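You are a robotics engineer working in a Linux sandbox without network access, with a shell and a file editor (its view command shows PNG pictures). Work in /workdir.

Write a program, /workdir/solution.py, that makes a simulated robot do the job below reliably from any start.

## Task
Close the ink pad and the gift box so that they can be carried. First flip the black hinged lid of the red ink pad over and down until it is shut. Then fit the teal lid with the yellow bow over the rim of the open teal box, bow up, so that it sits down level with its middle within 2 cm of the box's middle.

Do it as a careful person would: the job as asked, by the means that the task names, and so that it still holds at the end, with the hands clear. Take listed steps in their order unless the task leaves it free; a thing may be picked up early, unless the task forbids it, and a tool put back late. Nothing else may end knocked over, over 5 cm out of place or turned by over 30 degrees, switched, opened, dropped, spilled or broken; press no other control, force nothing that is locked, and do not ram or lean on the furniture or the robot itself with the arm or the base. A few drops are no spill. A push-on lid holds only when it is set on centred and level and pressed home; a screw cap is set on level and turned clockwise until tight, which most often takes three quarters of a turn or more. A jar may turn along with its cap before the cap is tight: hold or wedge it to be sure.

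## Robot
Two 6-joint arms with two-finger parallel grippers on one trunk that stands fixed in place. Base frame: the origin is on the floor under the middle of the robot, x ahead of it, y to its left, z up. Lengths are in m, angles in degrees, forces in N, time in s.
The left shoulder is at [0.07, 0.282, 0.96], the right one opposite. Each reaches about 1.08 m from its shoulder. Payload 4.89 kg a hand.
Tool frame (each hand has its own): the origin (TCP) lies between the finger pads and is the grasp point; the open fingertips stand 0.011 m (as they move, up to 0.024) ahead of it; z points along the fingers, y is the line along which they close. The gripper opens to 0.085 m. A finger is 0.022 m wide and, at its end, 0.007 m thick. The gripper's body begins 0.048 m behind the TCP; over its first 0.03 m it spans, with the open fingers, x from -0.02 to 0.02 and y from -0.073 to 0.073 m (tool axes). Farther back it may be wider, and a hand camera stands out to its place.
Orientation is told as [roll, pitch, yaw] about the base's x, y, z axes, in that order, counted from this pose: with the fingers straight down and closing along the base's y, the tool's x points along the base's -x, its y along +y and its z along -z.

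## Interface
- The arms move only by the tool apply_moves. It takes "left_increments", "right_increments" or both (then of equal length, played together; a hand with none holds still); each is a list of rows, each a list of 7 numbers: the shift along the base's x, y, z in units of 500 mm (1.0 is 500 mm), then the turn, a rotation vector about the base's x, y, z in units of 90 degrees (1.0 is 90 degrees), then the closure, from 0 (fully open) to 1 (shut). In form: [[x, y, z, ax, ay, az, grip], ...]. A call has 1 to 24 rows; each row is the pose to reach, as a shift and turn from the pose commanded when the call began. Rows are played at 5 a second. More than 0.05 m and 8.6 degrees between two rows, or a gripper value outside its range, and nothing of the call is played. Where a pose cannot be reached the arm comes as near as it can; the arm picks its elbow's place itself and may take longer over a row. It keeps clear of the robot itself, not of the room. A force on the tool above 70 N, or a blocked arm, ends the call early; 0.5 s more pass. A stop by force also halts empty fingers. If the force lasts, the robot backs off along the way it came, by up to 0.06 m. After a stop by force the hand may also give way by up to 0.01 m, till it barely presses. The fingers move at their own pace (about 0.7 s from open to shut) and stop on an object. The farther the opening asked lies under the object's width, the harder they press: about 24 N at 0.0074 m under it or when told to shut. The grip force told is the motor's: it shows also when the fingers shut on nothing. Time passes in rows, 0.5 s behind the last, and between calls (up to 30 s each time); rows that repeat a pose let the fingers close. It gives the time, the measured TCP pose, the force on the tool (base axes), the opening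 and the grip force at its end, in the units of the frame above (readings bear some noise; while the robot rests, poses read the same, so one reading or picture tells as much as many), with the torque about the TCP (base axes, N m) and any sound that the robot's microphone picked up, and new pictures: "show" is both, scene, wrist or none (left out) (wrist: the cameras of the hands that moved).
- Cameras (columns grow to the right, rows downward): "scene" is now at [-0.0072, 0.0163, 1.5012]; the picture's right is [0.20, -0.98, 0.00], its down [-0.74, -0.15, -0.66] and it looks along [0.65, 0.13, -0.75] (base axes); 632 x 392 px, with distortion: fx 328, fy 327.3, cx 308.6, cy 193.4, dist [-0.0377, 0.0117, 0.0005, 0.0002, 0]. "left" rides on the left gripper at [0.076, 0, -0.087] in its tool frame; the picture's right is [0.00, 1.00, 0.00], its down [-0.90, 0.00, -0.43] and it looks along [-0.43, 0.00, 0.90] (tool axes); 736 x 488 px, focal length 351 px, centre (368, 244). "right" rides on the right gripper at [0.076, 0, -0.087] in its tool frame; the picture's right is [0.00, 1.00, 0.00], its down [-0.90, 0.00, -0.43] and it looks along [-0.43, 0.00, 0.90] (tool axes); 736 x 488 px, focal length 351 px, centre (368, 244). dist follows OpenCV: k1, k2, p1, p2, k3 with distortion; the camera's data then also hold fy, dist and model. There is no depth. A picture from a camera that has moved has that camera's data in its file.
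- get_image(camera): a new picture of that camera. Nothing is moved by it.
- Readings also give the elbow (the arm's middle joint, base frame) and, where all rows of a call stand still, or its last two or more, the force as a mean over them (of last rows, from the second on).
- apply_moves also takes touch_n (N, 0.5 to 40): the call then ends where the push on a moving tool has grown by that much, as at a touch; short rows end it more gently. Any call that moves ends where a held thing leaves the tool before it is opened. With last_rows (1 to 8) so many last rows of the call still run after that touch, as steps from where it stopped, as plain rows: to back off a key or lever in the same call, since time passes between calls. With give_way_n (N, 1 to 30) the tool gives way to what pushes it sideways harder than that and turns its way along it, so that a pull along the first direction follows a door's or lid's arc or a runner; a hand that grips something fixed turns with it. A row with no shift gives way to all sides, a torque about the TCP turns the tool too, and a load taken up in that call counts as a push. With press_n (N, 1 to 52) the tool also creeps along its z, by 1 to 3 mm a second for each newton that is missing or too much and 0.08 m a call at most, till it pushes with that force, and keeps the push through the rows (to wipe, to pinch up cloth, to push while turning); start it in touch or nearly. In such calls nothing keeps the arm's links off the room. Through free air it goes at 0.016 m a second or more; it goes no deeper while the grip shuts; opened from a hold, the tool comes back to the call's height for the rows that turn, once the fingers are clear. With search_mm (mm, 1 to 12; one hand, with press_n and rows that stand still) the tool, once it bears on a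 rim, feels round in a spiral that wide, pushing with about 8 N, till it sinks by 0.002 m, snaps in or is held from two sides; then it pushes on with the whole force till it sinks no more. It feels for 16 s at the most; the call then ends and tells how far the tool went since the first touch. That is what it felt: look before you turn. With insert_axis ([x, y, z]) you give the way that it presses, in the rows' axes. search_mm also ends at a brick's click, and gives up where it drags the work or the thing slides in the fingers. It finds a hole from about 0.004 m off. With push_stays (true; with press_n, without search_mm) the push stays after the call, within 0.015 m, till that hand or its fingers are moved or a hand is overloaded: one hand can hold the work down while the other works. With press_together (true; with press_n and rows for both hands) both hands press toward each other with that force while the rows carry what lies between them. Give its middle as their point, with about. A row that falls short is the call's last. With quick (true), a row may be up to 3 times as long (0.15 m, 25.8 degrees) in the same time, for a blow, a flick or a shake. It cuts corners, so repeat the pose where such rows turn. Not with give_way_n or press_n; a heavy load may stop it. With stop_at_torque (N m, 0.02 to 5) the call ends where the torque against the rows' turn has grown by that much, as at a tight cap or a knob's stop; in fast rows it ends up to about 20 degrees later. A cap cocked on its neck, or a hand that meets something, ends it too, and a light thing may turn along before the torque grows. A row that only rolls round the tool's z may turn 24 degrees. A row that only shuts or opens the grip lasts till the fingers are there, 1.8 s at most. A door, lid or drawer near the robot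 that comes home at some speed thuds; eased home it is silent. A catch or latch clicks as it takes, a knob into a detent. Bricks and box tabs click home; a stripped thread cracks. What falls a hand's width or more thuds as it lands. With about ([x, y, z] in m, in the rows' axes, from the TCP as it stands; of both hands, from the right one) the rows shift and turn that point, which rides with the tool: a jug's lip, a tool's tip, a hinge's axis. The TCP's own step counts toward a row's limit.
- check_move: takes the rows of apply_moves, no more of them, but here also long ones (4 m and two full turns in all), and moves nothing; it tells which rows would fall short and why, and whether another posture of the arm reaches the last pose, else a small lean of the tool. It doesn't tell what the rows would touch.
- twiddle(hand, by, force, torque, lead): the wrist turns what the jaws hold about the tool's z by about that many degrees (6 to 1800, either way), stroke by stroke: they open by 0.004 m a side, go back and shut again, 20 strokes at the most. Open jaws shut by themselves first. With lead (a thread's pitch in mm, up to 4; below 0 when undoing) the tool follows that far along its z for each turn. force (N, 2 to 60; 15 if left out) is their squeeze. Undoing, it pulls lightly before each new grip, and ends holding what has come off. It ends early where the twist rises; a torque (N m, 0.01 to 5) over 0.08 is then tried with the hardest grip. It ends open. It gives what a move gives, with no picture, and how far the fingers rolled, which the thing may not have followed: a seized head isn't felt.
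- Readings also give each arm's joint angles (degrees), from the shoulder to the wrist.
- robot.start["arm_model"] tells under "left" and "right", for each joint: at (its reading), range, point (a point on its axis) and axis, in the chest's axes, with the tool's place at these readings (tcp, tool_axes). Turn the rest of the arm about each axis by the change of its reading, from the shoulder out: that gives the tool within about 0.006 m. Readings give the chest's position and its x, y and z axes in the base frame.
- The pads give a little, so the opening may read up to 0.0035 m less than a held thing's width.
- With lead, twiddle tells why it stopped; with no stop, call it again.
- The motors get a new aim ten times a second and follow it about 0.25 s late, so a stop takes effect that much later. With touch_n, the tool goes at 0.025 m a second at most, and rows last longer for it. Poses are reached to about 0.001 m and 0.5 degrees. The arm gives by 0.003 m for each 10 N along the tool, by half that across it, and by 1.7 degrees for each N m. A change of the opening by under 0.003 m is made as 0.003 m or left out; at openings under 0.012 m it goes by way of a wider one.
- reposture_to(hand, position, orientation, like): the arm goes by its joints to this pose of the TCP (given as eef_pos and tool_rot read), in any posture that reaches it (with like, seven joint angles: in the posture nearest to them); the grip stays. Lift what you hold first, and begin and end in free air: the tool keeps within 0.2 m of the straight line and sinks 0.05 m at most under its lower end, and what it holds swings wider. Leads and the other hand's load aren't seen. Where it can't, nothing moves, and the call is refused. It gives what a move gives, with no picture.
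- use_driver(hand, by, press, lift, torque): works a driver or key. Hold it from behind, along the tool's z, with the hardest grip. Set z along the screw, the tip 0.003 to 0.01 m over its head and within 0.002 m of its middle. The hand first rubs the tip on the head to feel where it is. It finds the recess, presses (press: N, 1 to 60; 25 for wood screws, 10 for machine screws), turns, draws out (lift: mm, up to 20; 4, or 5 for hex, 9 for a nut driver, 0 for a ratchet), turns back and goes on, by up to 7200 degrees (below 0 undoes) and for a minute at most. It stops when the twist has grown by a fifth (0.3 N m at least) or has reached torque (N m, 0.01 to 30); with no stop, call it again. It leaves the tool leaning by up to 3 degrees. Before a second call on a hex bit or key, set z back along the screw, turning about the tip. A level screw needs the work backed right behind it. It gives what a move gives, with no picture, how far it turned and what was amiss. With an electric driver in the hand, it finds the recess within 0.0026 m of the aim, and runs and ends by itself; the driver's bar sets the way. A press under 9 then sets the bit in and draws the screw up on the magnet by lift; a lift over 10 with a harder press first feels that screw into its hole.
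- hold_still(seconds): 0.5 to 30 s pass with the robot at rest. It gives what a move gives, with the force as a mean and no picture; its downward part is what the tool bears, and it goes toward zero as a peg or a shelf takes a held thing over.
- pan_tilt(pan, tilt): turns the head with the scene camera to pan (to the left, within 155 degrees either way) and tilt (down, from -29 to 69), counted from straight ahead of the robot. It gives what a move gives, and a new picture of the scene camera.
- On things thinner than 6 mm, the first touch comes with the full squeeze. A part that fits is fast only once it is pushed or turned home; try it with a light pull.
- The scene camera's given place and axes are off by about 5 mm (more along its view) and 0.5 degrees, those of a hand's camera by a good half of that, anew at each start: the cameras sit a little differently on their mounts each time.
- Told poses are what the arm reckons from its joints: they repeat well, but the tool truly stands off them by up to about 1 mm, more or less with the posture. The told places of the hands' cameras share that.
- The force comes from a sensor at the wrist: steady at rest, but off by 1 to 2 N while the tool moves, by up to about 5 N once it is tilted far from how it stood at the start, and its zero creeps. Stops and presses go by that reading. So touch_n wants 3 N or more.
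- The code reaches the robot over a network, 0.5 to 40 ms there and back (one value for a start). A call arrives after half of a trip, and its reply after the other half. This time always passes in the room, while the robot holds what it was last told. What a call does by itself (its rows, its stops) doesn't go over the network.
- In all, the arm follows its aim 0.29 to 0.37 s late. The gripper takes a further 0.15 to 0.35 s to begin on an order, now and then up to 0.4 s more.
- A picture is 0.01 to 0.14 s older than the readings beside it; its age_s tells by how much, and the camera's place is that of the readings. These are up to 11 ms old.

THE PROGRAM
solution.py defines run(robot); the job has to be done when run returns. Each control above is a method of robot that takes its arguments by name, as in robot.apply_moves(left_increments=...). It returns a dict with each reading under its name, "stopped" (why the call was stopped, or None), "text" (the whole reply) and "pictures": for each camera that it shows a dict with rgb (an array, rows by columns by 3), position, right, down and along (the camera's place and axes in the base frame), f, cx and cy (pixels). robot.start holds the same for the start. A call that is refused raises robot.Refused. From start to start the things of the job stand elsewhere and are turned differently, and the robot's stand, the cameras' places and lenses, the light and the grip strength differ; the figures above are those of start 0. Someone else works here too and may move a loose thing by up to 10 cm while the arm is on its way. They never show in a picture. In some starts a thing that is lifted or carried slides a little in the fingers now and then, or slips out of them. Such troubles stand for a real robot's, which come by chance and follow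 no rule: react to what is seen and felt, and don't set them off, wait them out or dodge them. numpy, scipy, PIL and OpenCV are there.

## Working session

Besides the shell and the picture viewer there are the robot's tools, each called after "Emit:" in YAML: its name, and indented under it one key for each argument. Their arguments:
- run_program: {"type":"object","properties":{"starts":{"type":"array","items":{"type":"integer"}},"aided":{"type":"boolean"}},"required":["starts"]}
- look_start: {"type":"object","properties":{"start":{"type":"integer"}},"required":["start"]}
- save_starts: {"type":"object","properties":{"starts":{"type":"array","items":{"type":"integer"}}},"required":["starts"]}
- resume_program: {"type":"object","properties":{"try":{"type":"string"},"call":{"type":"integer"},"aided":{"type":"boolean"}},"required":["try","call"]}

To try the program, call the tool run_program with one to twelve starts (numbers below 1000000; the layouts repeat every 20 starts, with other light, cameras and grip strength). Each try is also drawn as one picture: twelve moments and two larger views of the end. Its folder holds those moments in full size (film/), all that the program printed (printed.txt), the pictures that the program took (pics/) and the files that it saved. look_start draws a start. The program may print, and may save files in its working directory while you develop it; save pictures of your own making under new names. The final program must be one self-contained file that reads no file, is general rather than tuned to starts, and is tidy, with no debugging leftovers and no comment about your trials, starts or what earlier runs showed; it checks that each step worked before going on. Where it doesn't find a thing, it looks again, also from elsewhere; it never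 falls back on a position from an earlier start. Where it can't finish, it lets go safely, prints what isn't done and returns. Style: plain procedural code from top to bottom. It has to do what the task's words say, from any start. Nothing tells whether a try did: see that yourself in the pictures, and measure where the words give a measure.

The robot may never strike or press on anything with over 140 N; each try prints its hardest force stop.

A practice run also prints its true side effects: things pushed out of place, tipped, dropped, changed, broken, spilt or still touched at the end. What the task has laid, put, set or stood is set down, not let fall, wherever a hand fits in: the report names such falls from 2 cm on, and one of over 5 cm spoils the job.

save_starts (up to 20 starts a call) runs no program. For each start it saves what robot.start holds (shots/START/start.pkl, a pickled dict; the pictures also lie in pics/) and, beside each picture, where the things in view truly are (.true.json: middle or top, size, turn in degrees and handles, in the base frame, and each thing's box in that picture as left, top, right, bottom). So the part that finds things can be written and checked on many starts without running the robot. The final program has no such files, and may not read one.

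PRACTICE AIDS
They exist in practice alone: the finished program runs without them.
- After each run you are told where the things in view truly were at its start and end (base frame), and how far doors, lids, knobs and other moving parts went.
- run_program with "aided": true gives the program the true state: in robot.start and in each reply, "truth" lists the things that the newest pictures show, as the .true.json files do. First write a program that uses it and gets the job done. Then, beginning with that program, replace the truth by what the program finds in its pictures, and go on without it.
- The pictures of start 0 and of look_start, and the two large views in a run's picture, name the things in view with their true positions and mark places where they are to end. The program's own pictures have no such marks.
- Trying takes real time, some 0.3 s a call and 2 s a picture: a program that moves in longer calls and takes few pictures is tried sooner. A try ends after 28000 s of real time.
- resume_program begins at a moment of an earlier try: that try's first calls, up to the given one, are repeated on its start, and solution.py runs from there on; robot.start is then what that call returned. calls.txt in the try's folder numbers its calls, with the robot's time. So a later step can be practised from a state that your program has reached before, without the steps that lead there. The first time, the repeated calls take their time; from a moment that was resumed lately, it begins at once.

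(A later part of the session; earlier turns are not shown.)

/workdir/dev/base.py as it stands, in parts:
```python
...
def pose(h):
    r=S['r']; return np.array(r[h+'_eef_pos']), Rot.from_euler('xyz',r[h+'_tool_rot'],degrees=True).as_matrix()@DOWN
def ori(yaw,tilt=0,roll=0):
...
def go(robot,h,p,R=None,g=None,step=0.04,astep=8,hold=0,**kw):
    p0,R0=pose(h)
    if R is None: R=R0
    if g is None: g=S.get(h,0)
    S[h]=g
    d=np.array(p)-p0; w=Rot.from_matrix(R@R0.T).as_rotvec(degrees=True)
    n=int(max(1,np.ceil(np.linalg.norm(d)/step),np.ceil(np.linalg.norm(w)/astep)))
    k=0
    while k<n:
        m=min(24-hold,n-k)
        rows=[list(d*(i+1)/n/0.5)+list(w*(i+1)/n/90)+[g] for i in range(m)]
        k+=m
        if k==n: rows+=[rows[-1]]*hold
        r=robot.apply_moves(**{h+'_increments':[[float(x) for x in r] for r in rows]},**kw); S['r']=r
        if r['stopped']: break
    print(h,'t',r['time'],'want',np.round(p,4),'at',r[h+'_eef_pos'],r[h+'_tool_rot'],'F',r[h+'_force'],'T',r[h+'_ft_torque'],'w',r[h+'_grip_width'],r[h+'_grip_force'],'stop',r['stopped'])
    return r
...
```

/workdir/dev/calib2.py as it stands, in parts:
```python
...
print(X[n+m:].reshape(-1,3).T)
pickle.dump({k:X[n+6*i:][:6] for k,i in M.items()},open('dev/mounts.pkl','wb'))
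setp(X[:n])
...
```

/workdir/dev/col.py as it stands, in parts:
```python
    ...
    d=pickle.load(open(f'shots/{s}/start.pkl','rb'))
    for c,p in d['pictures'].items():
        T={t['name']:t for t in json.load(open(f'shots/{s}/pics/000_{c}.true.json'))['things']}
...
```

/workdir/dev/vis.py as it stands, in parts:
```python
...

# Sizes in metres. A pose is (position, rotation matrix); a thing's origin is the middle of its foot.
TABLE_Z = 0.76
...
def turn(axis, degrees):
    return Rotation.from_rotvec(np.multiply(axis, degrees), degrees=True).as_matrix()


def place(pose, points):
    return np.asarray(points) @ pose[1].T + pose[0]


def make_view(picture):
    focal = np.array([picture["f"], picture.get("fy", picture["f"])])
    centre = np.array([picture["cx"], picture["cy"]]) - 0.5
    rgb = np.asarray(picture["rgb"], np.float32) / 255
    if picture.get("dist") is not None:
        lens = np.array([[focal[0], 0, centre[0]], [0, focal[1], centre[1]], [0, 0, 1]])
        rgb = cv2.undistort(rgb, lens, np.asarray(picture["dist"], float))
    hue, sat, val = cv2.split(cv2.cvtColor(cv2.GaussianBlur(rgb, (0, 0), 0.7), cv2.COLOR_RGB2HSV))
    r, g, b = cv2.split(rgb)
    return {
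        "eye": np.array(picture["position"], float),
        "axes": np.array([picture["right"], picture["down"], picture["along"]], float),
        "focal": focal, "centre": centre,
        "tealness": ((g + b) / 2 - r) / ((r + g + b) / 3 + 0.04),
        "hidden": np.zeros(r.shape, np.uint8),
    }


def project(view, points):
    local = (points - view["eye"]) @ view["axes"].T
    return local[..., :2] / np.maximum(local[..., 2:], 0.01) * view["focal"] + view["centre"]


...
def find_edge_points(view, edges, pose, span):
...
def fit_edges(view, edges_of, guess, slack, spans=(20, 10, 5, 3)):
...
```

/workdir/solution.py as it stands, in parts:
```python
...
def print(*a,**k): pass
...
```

```bash
cd /workdir && cat > dev/fing.py <<'E'
import sys,pickle; sys.path.insert(0,'dev')
from vis import *
from PIL import Image
np.set_printoptions(precision=2,suppress=True,linewidth=200)
M=pickle.load(open('dev/mounts.pkl','rb'))
DOWN=np.diag([-1.,1,-1])
def cam(v,c): return dict(v,eye=v['eye']+c[:3]@v['axes']/1000,axes=turn(c[3:6],1)@v['axes'])
def edges(x,w):
    tip,far,near,inn,out,tip2=x/1000; E=[]
    for s in(-1,1):
        i=s*(w/2+inn); o=s*(w/2+out); c=(0.008,s*(w/2+0.001),0)
        E+=[((0.009,i,tip),(-0.009,i,tip),c,'step'),((-far,i,0.008),(-far,i,-0.025),c,'step'),((near,i,tip2),(near,o,tip2),c,'step'),((near,o,0.011),(near,o,0.001),c,'step')]
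    return E
x=np.array([11,11,11,0,7,10.5]);D=[]
for (st,h),c in M.items():
    d=pickle.load(open(f'shots/{st}/start.pkl','rb')); p=d['pictures'][h]
    v=cam(make_view(p),c); v['tealness']=-np.log(p['rgb'].mean(2)/255+0.05)
    T=(np.array(d[h+'_eef_pos']),Rotation.from_euler('xyz',d[h+'_tool_rot'],degrees=True).as_matrix()@DOWN)
    print(st,h,d[h+'_grip_width'],(p['position']-T[0])@T[1]*1000, p['along']@T[1]*100)
    D.append((st,h,v,T,d[h+'_grip_width']))
for it in range(3):
    A=[];b=[]
    for st,h,v,T,w in D:
        if h=='left' and st not in('14','17','18'): continue
        P,N,Q,_=find_edge_points(v,edges(x,w),T,8)
        f=np.sum((project(v,place(T,P))-Q)*N,1); J=[]
        for e in np.eye(6):
            P2=find_edge_points(v,edges(x+1e-4*e,w),T,8)[0]
            i=np.argmin(np.linalg.norm(P[:,None]-P2[None],axis=2),axis=1)
            J.append((np.sum((project(v,place(T,P2[i]))-Q)*N,1)-f)/1e-4)
        A.append(np.array(J).T);b.append(f)
    A=np.vstack(A+[np.eye(6)*[1,1,30,30,1,1]]);b=np.r_[np.concatenate(b),np.zeros(6)]; ok=np.abs(A).max(1)<40
    x=x+np.linalg.lstsq(A[ok],-b[ok],rcond=None)[0]; print(x,np.median(np.abs(b)))
for st,h,v,T,w in D:
    pose,q,n=fit_edges(v,lambda v,p:edges(x,w),T,np.array([10,10,10,.01,.01,.01]))
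    print(st,h,round(q,2),n,(pose[0]-T[0])@T[1]*1000)
E
python3 dev/fing.py; python3 - <<'E'
import pickle,numpy as np
from scipy.spatial.transform import Rotation
np.set_printoptions(precision=2,suppress=True,linewidth=200)
for s in pickle.load(open('/workdir/runs/007_start14/shots.pkl','rb'))[7:16]:
    d=s['read'];h=s['cam'];p=s['pic']
    R=Rotation.from_euler('xyz',d[h+'_tool_rot'],degrees=True).as_matrix()@np.diag([-1.,1,-1])
    print((p['position']-d[h+'_eef_pos'])@R*1000,p['along']@R*100,p['age_s'])
E
```

```text
14 left 0.0851 [ 77.    0.  -88.1] [-43.02  -0.19  90.27]
14 right 0.0851 [ 76.45   0.13 -87.37] [-42.97  -0.16  90.3 ]
17 left 0.0853 [ 76.6   -0.65 -87.6 ] [-43.1    0.06  90.23]
17 right 0.0853 [ 76.6  -0.1 -87.3] [-43.07  -0.02  90.25]
18 left 0.0853 [ 75.95   0.4  -88.33] [-42.88  -0.21  90.34]
18 right 0.0853 [ 75.8   0.3 -87.4] [-42.97  -0.19  90.3 ]
0 right 0.0853 [ 76.5   -0.43 -87.1 ] [-42.99  -0.01  90.28]
0 left 0.0853 [ 76.1  -0.1 -88. ] [-42.95  -0.01  90.3 ]
1 left 0.0853 [ 76.3   0.3 -87.8] [-43.07  -0.06  90.25]
1 right 0.0853 [ 76.2   0.3 -87.2] [-43.    -0.11  90.28]
10 left 0.0853 [ 76.1  -0.1 -87.8] [-43.15   0.12  90.21]
10 right 0.0853 [ 76.15  -0.03 -87.53] [-43.05   0.21  90.26]
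9 left 0.0853 [ 76.8   -0.27 -87.8 ] [-43.08  -0.08  90.24]
9 right 0.0853 [ 76.55  -0.1  -87.37] [-43.2    0.02  90.19]
2 left 0.0853 [ 75.9   0.5 -88.2] [-43.14   0.06  90.22]
2 right 0.0853 [ 75.75   0.1  -87.73] [-43.06   0.08  90.26]
[10.48 10.42 10.99  0.02  6.78  8.01] 1.0000000000000089
[10.5  10.42 10.99  0.04  6.81  7.64] 0.7500000000000104
[10.54 10.45 10.99  0.05  6.8   7.51] 0.7500000000000104
14 left 0.85 34 [ 0.93 -0.08  0.73]
14 right 0.75 36 [ 0.27  0.26 -1.66]
17 left 0.91 34 [-0.03  0.04  0.26]
17 right 0.94 34 [-0.06 -0.26  0.2 ]
18 left 0.88 34 [-0.03 -0.08  1.88]
18 right 0.92 36 [-0.56  0.23 -0.32]
0 right 0.91 34 [-0.64  0.1  -0.08]
0 left 0.72 36 [ 0.56  0.42 -1.93]
1 left 0.88 34 [ 0.41 -0.36 -1.83]
1 right 0.94 36 [-0.17  0.29  0.15]
10 left 0.79 34 [ 0.42 -0.04 -1.8 ]
10 right 0.88 34 [ 0.42  0.54 -0.67]
9 left 0.97 32 [-0.19 -0.69  1.97]
9 right 0.88 32 [ 0.14 -0.44 -0.26]
2 left 0.74 34 [-0.52 -0.38 -1.13]
2 right 0.86 36 [ 0.18  0.14 -0.03]
[ 76.18   0.36 -87.47] [-42.92  -0.08  90.32] 0.051
[ 76.58  -0.02 -87.37] [-43.05  -0.02  90.26] 0.026
[ 76.2   -0.37 -87.37] [-43.15  -0.13  90.22] 0.042
[ 75.95   0.66 -87.43] [-42.91  -0.03  90.33] 0.032
[ 76.36  -0.03 -87.29] [-43.09  -0.13  90.25] 0.034
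[ 76.97  -0.01 -87.47] [-43.04  -0.11  90.26] 0.056
[ 76.06   0.44 -87.64] [-42.92  -0.16  90.32] 0.049
[ 76.04   0.38 -87.64] [-42.92  -0.1   90.32] 0.037
[ 76.54  -0.23 -87.37] [-43.04  -0.08  90.27] 0.052
```

```bash
cd /workdir && cat > dev/p1.py <<'E'
"""Shut the ink pad with a fingertip, then fit the gift box's lid, held by the knot of its bow.

Lengths are in metres and angles in degrees. A pose is (position, rotation matrix) in the base frame.
A thing's own frame has its origin in the middle of its foot. The pad's x points to its hinge; the
lid's ribbon runs along its y and the bow nearly along its x.
"""
import cv2
import numpy as np
from scipy.ndimage import gaussian_filter1d, map_coordinates
from scipy.optimize import least_squares
from scipy.spatial.transform import Rotation

TABLE_Z = 0.76
BOX_HALF, BOX_HEIGHT, BOX_WALL = 0.0654, 0.097, 0.001
LID_HALF, LID_HEIGHT, LID_ROUND, LID_DEPTH = 0.0699, 0.0305, 0.0055, 0.026
RIBBON_HALF, BOW_SKEW, KNOT_Z, KNOT_WIDTH = 0.0094, 8.0, 0.043, 0.018
FELT_HALF, FELT_Z, PAD_SHUT_Z = np.array([0.0317, 0.0518]), 0.0102, 0.0155
HINGE, FLAP_LENGTH, FLAP_OPEN = np.array([0.037, 0.0, 0.008]), 0.074, 100.0
FINGER_HALF, FULL_OPENING = 0.011, 0.085

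X, Y, UP = np.eye(3)
TOOL_DOWN = np.diag([-1.0, 1.0, -1.0])
CORNERS = np.array([[1.0, 1.0], [-1.0, 1.0], [-1.0, -1.0], [1.0, -1.0]])
HANDS = {"right": -1, "left": 1}
TEAL, YELLOW, GIFT, RED, DARK = range(5)


# ---------------------------------------------------------------- geometry

def turn(axis, degrees):
    return Rotation.from_rotvec(np.multiply(axis, degrees), degrees=True).as_matrix()


def place(pose, points):
    return np.asarray(points, float) @ pose[1].T + pose[0]


def compose(outer, inner):
    return place(outer, inner[0]), outer[1] @ inner[1]


def inverse(pose):
    return -pose[0] @ pose[1], pose[1].T


def shifted(pose, shift):
    return pose[0] + shift, pose[1]


def angle_between(a, b):
    return np.degrees(Rotation.from_matrix(a[1] @ b[1].T).magnitude())


def near(a, b, distance, degrees):
    return np.linalg.norm(a[0] - b[0]) <= distance and angle_between(a, b) <= degrees


def heading(direction):
    return np.degrees(np.arctan2(direction[1], direction[0]))


def tilt_of(pose):
    return np.degrees(np.arccos(np.clip(pose[1][2, 2], -1, 1)))


def grid(xs, ys, zs):
    return np.stack(np.meshgrid(xs, ys, zs), -1).reshape(-1, 3).astype(float)


def fingertip_z(opening):
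    """How far the fingertips stand ahead of the TCP."""
    return 0.024 - 0.0135 * (max(opening, 0) / FULL_OPENING) ** 2.3


def lid_body():
    """Points on the lid's rounded corners; their hull is the lid without its bow."""
    points = []
    for k, corner in enumerate(CORNERS):
        core = corner * (LID_HALF - LID_ROUND)
        for around in np.radians(90 * k + np.linspace(0, 90, 5)):
            out = LID_ROUND * np.array([np.cos(around), np.sin(around)])
            points.append([*(core + out), 0.001])
            points += [[*(core + out * np.cos(rise)), LID_HEIGHT + 0.0007 - LID_ROUND * (1 - np.sin(rise))]
                       for rise in np.linspace(0, np.pi / 2, 5)]
    return np.array(points)


# ---------------------------------------------------------------- pictures

def make_view(picture):
    """A picture as a pinhole camera with colour maps: +1 where a colour is, -1 where not, 0 where hidden."""
    focal = np.array([picture["f"], picture.get("fy", picture["f"])])
    centre = np.array([picture["cx"], picture["cy"]]) - 0.5
    rgb = np.asarray(picture["rgb"], np.float32) / 255
    if picture.get("dist") is not None:
        lens = np.array([[focal[0], 0, centre[0]], [0, focal[1], centre[1]], [0, 0, 1]])
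        rgb = cv2.undistort(rgb, lens, np.asarray(picture["dist"], float))
    hue, sat, val = cv2.split(cv2.cvtColor(cv2.GaussianBlur(rgb, (0, 0), 0.7), cv2.COLOR_RGB2HSV))
    teal = (hue > 150) & (hue < 200) & (sat > 0.33) & (val > 0.08)
    yellow = (hue > 28) & (hue < 72) & (sat > 0.42) & (val > 0.18)
    red = ((hue > 335) | (hue < 12)) & (sat > 0.45) & (val > 0.2)
    dark = (val < 0.55 * np.median(val)) & ~teal & ~red
    r, g, b = cv2.split(rgb)
    return {
        "eye": np.array(picture["position"], float),
        "axes": np.array([picture["right"], picture["down"], picture["along"]], float),
        "focal": focal,
        "centre": centre,
        "rgb": rgb,
        "maps": np.array([teal, yellow, teal | yellow, red, dark], np.float32) * 2 - 1,
        "tealness": ((g + b) / 2 - r) / ((r + g + b) / 3 + 0.04),
        "hidden": np.zeros(r.shape, np.uint8),
    }


def project(view, points):
    local = (points - view["eye"]) @ view["axes"].T
    return local[..., :2] / np.maximum(local[..., 2:], 0.005) * view["focal"] + view["centre"]


def read(image, pixels, outside, order):
    return map_coordinates(image, [pixels[..., 1], pixels[..., 0]], order=order, cval=outside)


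def hide(view, points):
    """The view without what lies behind the hull of these points."""
    hidden = view["hidden"].copy()
    cv2.fillConvexPoly(hidden, cv2.convexHull(np.round(project(view, points)).astype(np.int32)), 1)
    return dict(view, hidden=hidden, maps=view["maps"] * (hidden == 0))


def hide_fingers(view, tool, opening):
    tip, inner = fingertip_z(opening), opening / 2
    for side in (-1, 1):
        pad = grid([-0.012, 0.012], [inner - 0.001, inner + 0.008], [tip - 0.04, tip])
        back = grid([-0.009, 0.009], [inner, inner + 0.016], [tip - 0.04, tip - 0.004])
        links = np.r_[grid([-0.017, 0.017], [inner, inner + 0.02], tip - 0.036),
                      grid([-0.02, 0.02], [0.6 * inner, 0.075], [-0.052, -0.08])]
        for part in (pad, back, links):
            view = hide(view, place(tool, part * [1, side, 1]))
    return view


# ---------------------------------------------------------------- finding things roughly, by their colours
# A pattern is a list of patches: (points, outward normal or None, colour, weight; below 0 for "not this colour").

def lid_pattern():
    span, skew = np.linspace(-0.064, 0.064, 8), turn(UP, BOW_SKEW)
    plain = span[np.abs(span) > 0.02]
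    bow = grid([-0.036, -0.028, -0.02, 0, 0.02, 0.028, 0.036], [-0.004, 0.004], KNOT_Z + 0.004) @ skew.T
    patches = [(grid(plain, plain, LID_HEIGHT), UP, TEAL, 4), (bow, UP, YELLOW, 2),
               (grid([-0.005, 0.005], plain, LID_HEIGHT), UP, YELLOW, 2)]
    for k in range(4):
        side = turn(UP, 90 * k)
        patches += [(grid(LID_HALF, span, [0.005, 0.02]) @ side.T, side @ X, GIFT, 1.5),
                    (grid(LID_HALF + 0.005, span, -0.002) @ side.T, side @ X, GIFT, -1),
                    (grid(LID_HALF + 0.006, span, LID_HEIGHT) @ side.T, -side @ X, GIFT, -1.5)]
    return patches


def box_pattern():
    span = np.linspace(-0.058, 0.058, 7)
    patches = [(grid(span, span, BOX_HEIGHT), UP, GIFT, -3)]
    for k in range(4):
        side = turn(UP, 90 * k)
        wall = grid(BOX_HALF, span[np.abs(span) > 0.01], [0.006, 0.035, 0.065, 0.091])
        beside = np.r_[grid(BOX_HALF + 0.008, span, 0), grid(BOX_HALF - 0.008, span, BOX_HEIGHT)]
        patches += [(wall @ side.T, side @ X, TEAL, 5), (beside @ side.T, side @ X, GIFT, -3)]
    return patches


def open_pad_pattern():
    span = np.linspace(-0.88, 0.88, 6)
    rim = np.r_[grid([-1.2, 1.2], span, 1), grid(span, [-1.12, 1.12], 1)]
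    flap = grid(-FLAP_LENGTH * np.linspace(0.15, 0.85, 4), span * FELT_HALF[1], 0) @ turn(Y, FLAP_OPEN).T + HINGE
    scale = [*FELT_HALF, FELT_Z]
    return [(grid(span, span, 1) * scale, None, RED, 3), (rim * scale, None, RED, -2), (flap, None, DARK, 1)]


def pattern_scores(view, pattern, positions, rotations):
    """How well each pose explains the view, up to 1; what is hidden counts for little."""
    agreed, seen, whole = np.zeros((3, len(positions)))
    for points, normal, colour, weight in pattern:
        world = points @ rotations.transpose(0, 2, 1) + positions[:, None]
        facing = 1.0
        if normal is not None:
            sight = view["eye"] - world.mean(1)
            facing = np.maximum(np.sum(rotations @ normal * sight, 1) / np.linalg.norm(sight, axis=1), 0)
        values = cv2.remap(view["maps"][colour], project(view, world).astype(np.float32), None, cv2.INTER_LINEAR)
        agreed += weight * facing * values.mean(1)
        seen += abs(weight) * facing * (values != 0).mean(1)
        whole += abs(weight) * facing
    return agreed / np.maximum(0.75 * seen + 0.25 * whole, 4)


def refine(view, pattern, positions, rotations, spread):
    """Narrowing random search from these poses. spread: three shifts in mm, three turns in degrees."""
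    random = np.random.default_rng(0)
    for scale in 0.72 ** np.arange(10):
        best = np.argsort(-pattern_scores(view, pattern, positions, rotations))[:int(10 + 60 * scale)]
        parents = np.r_[best, random.choice(best, 700)]
        change = random.normal(size=(len(parents), 6)) * spread * scale
        change[:len(best)] = 0
        positions = positions[parents] + change[:, :3] / 1000
        rotations = turn(change[:, 3:], 1) @ rotations[parents]
    scores = pattern_scores(view, pattern, positions, rotations)
    return (positions[scores.argmax()], rotations[scores.argmax()]), scores.max()


def search_table(view, pattern, colour, height, scatter):
    """The best upright pose on the table, tried all round the pixels of one colour, and its score."""
    random = np.random.default_rng(0)
    rows, columns = np.nonzero(view["maps"][colour] > 0)
    rays = np.c_[(np.c_[columns, rows] - view["centre"]) / view["focal"], np.ones(len(rows))] @ view["axes"]
    rays = rays[rays[:, 2] < -0.1]
    spots = view["eye"] + rays * (TABLE_Z + height - view["eye"][2]) / rays[:, 2:]
    spots = spots[(spots[:, 0] > 0.45) & (spots[:, 0] < 1.25) & (np.abs(spots[:, 1]) < 0.8)]
    if len(spots) < 20:
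        return None, 0.0
    positions = random.choice(spots, 5000) + random.normal(size=(5000, 3)) * [scatter, scatter, 0] - height * UP
    rotations = turn(UP, random.uniform(-180, 180, (5000, 1)))
    return refine(view, pattern, positions, rotations, [10, 10, 0, 0, 0, 10])


def camera_offset(view, brightness, tool, opening):
    """Where a hand's camera truly sits, from its told place and in tool axes, by the outline of its open fingers."""
    tip, inner = fingertip_z(opening), opening / 2
    lines = [((0.008, inner, tip), (-0.008, inner, tip)),
             ((-0.0105, inner, tip - 0.003), (-0.0105, inner, tip - 0.035)),
             ((0.0105, inner + 0.001, tip - 0.0005), (0.0105, inner + 0.006, tip - 0.0005)),
             ((0.011, inner + 0.0068, tip - 0.001), (0.011, inner + 0.0068, tip - 0.008))]
    points = np.array([np.linspace(a, b, 12) * [1, side, 1] for a, b in lines for side in (-1, 1)])
    within = np.array([[[0.008, side * (inner + 0.002), tip - 0.012]] for _ in lines for side in (-1, 1)])
    pixels = project(view, place(tool, points))
    outward = (pixels[:, -1:] - pixels[:, :1])[..., ::-1] * [1, -1]
    outward *= np.sign(np.sum(outward * (pixels[:, :1] - project(view, place(tool, within))), -1, keepdims=True))
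    outward /= np.linalg.norm(outward, axis=-1, keepdims=True)
    offset = np.zeros(3)
    for span, blur in ((0.014, 3.0), (0.003, 1.2), (0.001, 1.0)):
        light = cv2.GaussianBlur(np.log(brightness + 0.1), (0, 0), blur)
        trials = offset + grid(*[np.linspace(-span, span, 21)] * 3)
        pixels = project(view, place(tool, points - trials[:, None, None]))
        contrast = read(light, pixels + blur * outward, 0, 1) - read(light, pixels - blur * outward, 0, 1)
        offset = trials[np.tanh(2 * contrast).mean((1, 2)).argmax()]
    return offset


# ---------------------------------------------------------------- measuring things finely, by their edges
# An edge is (one end, other end, a point on its more teal side, whether it is a thin teal line and not a step).

def lid_edges(view, pose):
    body = lid_body()
    hull = cv2.convexHull(project(view, place(pose, body)).astype(np.float32), returnPoints=False).ravel()
    edges = [(body[i], body[j], LID_HEIGHT / 2 * UP, False) for i, j in zip(hull, np.roll(hull, 1))
             if np.linalg.norm(body[i] - body[j]) > 0.015]
    for x, y in CORNERS * [RIBBON_HALF, 1]:
        edges.append(((x, 0.02 * y, LID_HEIGHT), (x, 0.064 * y, LID_HEIGHT), (4 * x, 0.04 * y, LID_HEIGHT), False))
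    return edges


def box_edges(view, pose):
    eye = place(inverse(pose), view["eye"])
    facing = [eye[:2] @ (CORNERS[k - 1] + CORNERS[k]) / 2 - BOX_HALF for k in range(4)]
    top, middle = BOX_HEIGHT * UP, BOX_HEIGHT / 2 * UP
    inner, crest = BOX_HALF - BOX_WALL, BOX_HALF - BOX_WALL / 2
    edges = []
    for k in range(4):
        a, b = np.r_[CORNERS[k - 1], 0], np.r_[CORNERS[k], 0]
        if facing[k] > 0.006:
            edges += [(a * inner + top, b * inner + top, a * BOX_HALF, False), (a * BOX_HALF, b * BOX_HALF, middle, False)]
        elif facing[k] < -0.002:
            edges.append((a * crest + top, b * crest + top, middle, True))
        if min(facing[k - 1], facing[k]) < 0 and max(facing[k - 1], facing[k]) > 0.012:
            edges.append((a * crest, a * crest + top, middle, False))
    return edges


def pad_edges(view, pose):
    felt = np.c_[CORNERS * FELT_HALF, np.full(4, FELT_Z)]
    return [(felt[k - 1], felt[k], (felt[k - 1] + felt[k]) * [0.6, 0.6, 0.5], False) for k in range(4)]


def find_edge_points(view, edges, pose, span):
    """Look up to span pixels across each edge. Gives model points, normals, found pixels and the number sought."""
    points, normals, is_line = [], [], []
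    for a, b, teal_side, line in edges:
        pa, pb, side = project(view, place(pose, [a, b, teal_side]))
        length = np.linalg.norm(pb - pa)
        normal = np.array([pa[1] - pb[1], pb[0] - pa[0]]) / max(length, 1e-6)
        count = int(np.clip(length / 8, 2, 40))
        points += list(np.linspace(a, b, count + 2)[1:-1])
        normals += [normal * np.sign(normal @ (side - pa))] * count
        is_line += [line] * count
    points, normals, is_line = np.array(points), np.array(normals), np.array(is_line)
    pixels = project(view, place(pose, points))
    seen = np.all([read(view["hidden"], pixels + s * normals, 1, 0) == 0 for s in (-5, 0, 5)], axis=0)
    points, normals, is_line, pixels = points[seen], normals[seen], is_line[seen], pixels[seen]
    steps = np.arange(-span - 4, span + 4.1, 0.25)
    across = pixels[:, None] + steps[:, None] * normals[:, None]
    along = (normals[:, ::-1] * [1, -1])[:, None]
    profile = np.mean([read(view["tealness"], across + s * along, np.nan, 1) for s in np.linspace(-4, 4, 7)], axis=0)
    step = gaussian_filter1d(profile, 5, order=1, truncate=3) * 12
    line = (gaussian_filter1d(profile, 3) - gaussian_filter1d(profile, 8, truncate=2)) * 10
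    strength = np.nan_to_num(np.where(is_line[:, None], line, step))
    strength[(read(view["hidden"], across, 1, 0) > 0) | (np.abs(steps) > span)] = 0
    best = np.argmax(strength * (1 - 0.4 * (steps / span) ** 2), axis=1)
    found = (strength[np.arange(len(best)), best] > 0.12) & (np.abs(steps[best]) < span - 0.2)
    return points[found], normals[found], (pixels + steps[best, None] * normals)[found], len(points)


def nudged(pose, change):
    return pose[0] + change[:3] / 1000, turn(change[3:], 1) @ pose[1]


def edge_misses(view, pose, points, normals, targets):
    return np.sum((project(view, place(pose, points)) - targets) * normals, axis=1)


def fit_edges(view, edges_of, guess, slack, spans=(20, 10, 5, 3)):
    """The pose that fits the edges, the share of sought edge points that agree with it, and their number.

    slack: how far the guess may be off, as three shifts in mm and three turns in degrees.
    """
    change = np.zeros(6)
    for span in spans:
        pose = nudged(guess, change)
        *found, sought = find_edge_points(view, edges_of(view, pose), pose, span)
        if len(found[0]) < 8:
            return guess, 0.0, sought
        weights = 1.0
        for scale in (span / 2, span / 4, span / 5):
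            change = least_squares(lambda c: np.r_[edge_misses(view, nudged(guess, c), *found) * weights, 3 * c / slack],
                                   change, method="lm").x
            misses = edge_misses(view, nudged(guess, change), *found)
            weights = 1 / (1 + (misses / scale) ** 2)
    return nudged(guess, change), np.sum(np.abs(misses) < 1.5) / sought, sought

E
cat > dev/t1.py <<'E'
import sys,pickle,json,time; sys.path.insert(0,'dev')
from p1 import *
np.set_printoptions(precision=1,suppress=True,linewidth=200)
M=pickle.load(open('dev/mounts.pkl','rb'))
def tool(d,h): return (np.array(d[h+'_eef_pos']),Rotation.from_euler('xyz',d[h+'_tool_rot'],degrees=True).as_matrix()@TOOL_DOWN)
for (st,h),c in M.items():
    d=pickle.load(open(f'shots/{st}/start.pkl','rb')); v=make_view(d['pictures'][h]); T=tool(d,h)
    o=camera_offset(v,v['rgb'].mean(2),T,d[h+'_grip_width'])
    print(st,h,o*1000,o*1000-c[:3]@v['axes']@T[1])
for s in range(40):
    d=pickle.load(open(f'shots/{s}/start.pkl','rb')); T={}
    for c in ['scene','left','right']: T.update({t['name']:t for t in json.load(open(f'shots/{s}/pics/000_{c}.true.json'))['things']})
    if 'ink pad' not in T: T['ink pad']=dict(centre=np.array(T['ink pad lid']['pivot'])-[.035,0,0],yaw=-90)
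    v=make_view(d['pictures']['scene']); t0=time.time(); o=''
    for n,pat,col,h,sc,sym,off in [('box lid',lid_pattern(),TEAL,.025,.02,180,0),('gift box',box_pattern(),TEAL,.05,.045,90,0),('ink pad',open_pad_pattern(),RED,.01,.005,360,90)]:
        p,q=search_table(v,pat,col,h,sc)
        o+=f" | {q:.2f} {((p[0]-T[n]['centre'])[:2]*1000).round().astype(int)} {(heading(p[1][:,0])-T[n]['yaw']-off+sym/2)%sym-sym/2:.0f}"
    print(s,o,round(time.time()-t0,1))
E
python3 dev/t1.py
```

```text
14 left [ 3.1 -0.1 -2.2] [-0.3  0.1 -0. ]
14 right [ 1.4 -2.7  4.7] [-0.6 -0.1  1.5]
17 left [ 0.  -0.7  1. ] [ 0.4 -0.1  0.4]
17 right [ 3.4  0.5 -1. ] [0.9 0.3 1. ]
18 left [0.9 1.8 1.8] [ 0.5  0.1 -1.4]
18 right [-0.7  0.2  4.8] [0.7 0.3 0.8]
0 right [ 7.9  3.6 -8.2] [ 5.4  2.2 -4.7]
0 left [-0.3  0.7  0.9] [ 3.2 -2.1 -2.3]
1 left [-2.5  0.5  1.7] [-0.3  0.3  2.3]
1 right [-4.4  3.4  5.6] [ 0.5 -0.5  0.4]
10 left [ 17.7  -5.  -17.5] [ 14.5  -6.8 -14.8]
10 right [ 6.5  1.2 -1.2] [-0.1 -0.6  1.3]
9 left [ 2.9  0.  -6.1] [ 0.6  0.7 -1.1]
9 right [-0.4 -0.1 -3.5] [0.1 1.1 0.6]
2 left [ 6.3 -1.6 -2.3] [ 4.9 -1.6 -3.2]
2 right [-3.4 -0.6  4.9] [-1.   0.1 -0.4]
0  | 0.77 [ -4 -20] -2 | 0.89 [  0 -21] -1 | 0.99 [ -7 -21] -0 0.5
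1  | 0.71 [-8  4] 1 | 1.00 [1 2] -0 | 1.00 [-3  0] -1 0.5
2  | 0.73 [-12   4] 1 | 0.99 [-10   6] 2 | 1.00 [-15   2] -1 0.5
3  | 0.87 [ 6 -7] 0 | 1.00 [13 -4] -1 | 0.97 [9 0] 0 0.5
4  | 0.50 [ 2 12] -0 | 0.92 [ 5 14] 2 | 0.95 [ 0 12] -1 0.5
5  | 0.80 [ 5 16] -0 | 0.82 [ 4 21] 7 | 0.99 [ 1 16] 1 0.5
6  | 0.68 [  0 -10] 1 | 0.99 [ 2 -5] 2 | 0.95 [-10 -10] 2 0.5
7  | 0.77 [1 5] -0 | 0.95 [5 8] 0 | 0.99 [-4  6] -3 0.5
8  | 0.71 [-27  18] -0 | 0.92 [-16  14] 2 | 0.97 [-23   9] -1 0.4
9  | 0.82 [2 3] 0 | 0.90 [6 6] 1 | 0.98 [-1  5] -2 0.5
10  | 0.61 [-16  -4] 2 | 0.91 [-5 -5] -3 | 0.98 [-14  -2] -1 0.5
11  | 0.64 [ 5 13] -2 | 0.75 [ 9 13] 5 | 0.95 [ 7 11] -2 0.5
12  | 0.82 [11 -3] -1 | 1.00 [19 -2] -2 | 1.00 [15  6] -1 0.5
13  | 0.81 [8 1] -1 | 0.89 [10  3] -0 | 0.99 [6 7] -3 0.5
14  | 0.47 [-17   8] -1 | 0.95 [-11   6] 2 | 0.96 [-15  10] 1 0.4
15  | 0.65 [-12  16] -1 | 0.81 [-5  8] 1 | 0.98 [-10   9] 0 0.6
16  | 0.62 [ 8 -1] -2 | 0.82 [ 9 -2] 1 | 0.99 [ 3 -1] 3 0.4
17  | 0.71 [0 2] -2 | 1.00 [ 6 -2] -2 | 0.97 [ 0 -4] 2 0.4
18  | 0.65 [-13   0] -2 | 0.93 [-1 -7] -2 | 0.96 [-6 -9] 0 0.4
19  | 0.81 [-4  4] -1 | 0.88 [3 1] -4 | 0.97 [2 3] 2 0.5
20  | 0.70 [-20  -3] 1 | 0.94 [-11  -9] -1 | 0.92 [-19  -9] 5 0.5
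21  | 0.71 [-8  5] 1 | 1.00 [-5  2] -1 | 0.99 [-11   3] 2 0.5
22  | 0.83 [ 3 -1] 1 | 0.99 [ 7 -2] 1 | 1.00 [5 1] 0 0.7
23  | 0.84 [19  1] -1 | 1.00 [22  5] -0 | 1.00 [19  8] -5 0.7
24  | 0.72 [5 1] 0 | 0.98 [10  2] 5 | 0.98 [9 0] 0 0.6
25  | 0.81 [6 0] 1 | 0.81 [15 12] 5 | 0.97 [7 6] -3 0.5
26  | 0.74 [5 6] -1 | 1.00 [6 7] 3 | 0.99 [-1  8] -0 0.5
27  | 0.72 [-5  3] 2 | 0.94 [1 5] -0 | 0.99 [-4  3] -2 0.5
28  | 0.76 [-13  -5] 0 | 0.98 [-8 -2] 3 | 0.96 [-14  -5] -1 0.5
29  | 0.79 [-8  3] 1 | 0.96 [-5  3] 0 | 0.99 [-13   1] 0 0.6
30  | 0.75 [-9 -7] -0 | 0.89 [-4 -7] 1 | 1.00 [-9 -8] 2 0.6
31  | 0.71 [-1  3] 1 | 0.81 [0 2] 2 | 0.99 [-8  1] -2 0.7
32  | 0.72 [-5  9] 0 | 1.00 [2 6] -3 | 0.97 [ 1 10] 0 0.6
33  | 0.25 [-16  -2] -3 | 0.67 [ -61 -206] -21 | 0.97 [-25 -10] 1 0.7
34  | 0.80 [-3 -7] -1 | 0.97 [-1 -2] 3 | 1.00 [-4 -8] 1 0.6
35  | 0.59 [-27   6] -2 | 0.88 [-14  -2] -1 | 0.99 [-21  -2] -2 0.7
36  | 0.69 [-1  6] -1 | 0.89 [1 3] 2 | 0.98 [-2  6] 0 0.6
37  | 0.71 [-8  8] -2 | 1.00 [-3  7] 0 | 0.92 [-12   6] 3 0.6
38  | 0.74 [-3  6] 1 | 0.99 [1 3] -4 | 1.00 [-7 -1] -3 0.6
39  | 0.79 [-13  -8] -2 | 0.77 [-14 -19] -12 | 0.99 [-15 -17] 3 0.6
```

```bash
cd /workdir && python3 - <<'E'
import sys,pickle; sys.path.insert(0,'dev')
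from p1 import *
from PIL import Image
W=Image.new('RGB',(1264,392*2))
for k,s in enumerate([33,39]):
    v=make_view(pickle.load(open(f'shots/{s}/start.pkl','rb'))['pictures']['scene'])
    W.paste(Image.fromarray((v['rgb']*255).astype(np.uint8)),(0,392*k))
    W.paste(Image.fromarray(((v['maps'][[RED,YELLOW,TEAL]]>0).transpose(1,2,0)*255).astype(np.uint8)),(632,392*k))
W.save('/tmp/a.png')
np.set_printoptions(precision=2,suppress=True,linewidth=200)
for s in [0,1,2,3,9,15,33,39,35]:
    d=pickle.load(open(f'shots/{s}/start.pkl','rb'))
    o=[]
    for c,p in d['pictures'].items():
        x=p['rgb'].astype(float); x=(x if c=='scene' else x[:70]).reshape(-1,3)+1
        o.append(np.median(x/x.mean(1,keepdims=True),0))
    print(s,*o)
E
```

```text
0 [1.   1.01 0.98] [1.01 1.   0.99] [1.03 1.   0.97]
1 [0.98 1.01 1.01] [1.1  0.99 0.91] [1.   1.01 0.99]
2 [1.1  1.01 0.89] [1.04 1.02 0.94] [1.07 1.01 0.92]
3 [1.04 1.03 0.93] [1.04 1.02 0.94] [1.04 1.03 0.94]
9 [1.01 1.   0.99] [0.99 0.99 1.02] [1.02 1.   0.98]
15 [1.06 1.02 0.93] [1.1  1.01 0.89] [1.06 1.01 0.93]
33 [1.02 1.03 0.95] [1.03 1.02 0.94] [1.1  1.01 0.89]
39 [1.09 1.01 0.89] [1.07 1.03 0.91] [1.01 1.03 0.95]
35 [1.02 1.01 0.98] [1.02 1.01 0.97] [1.03 1.01 0.97]
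```

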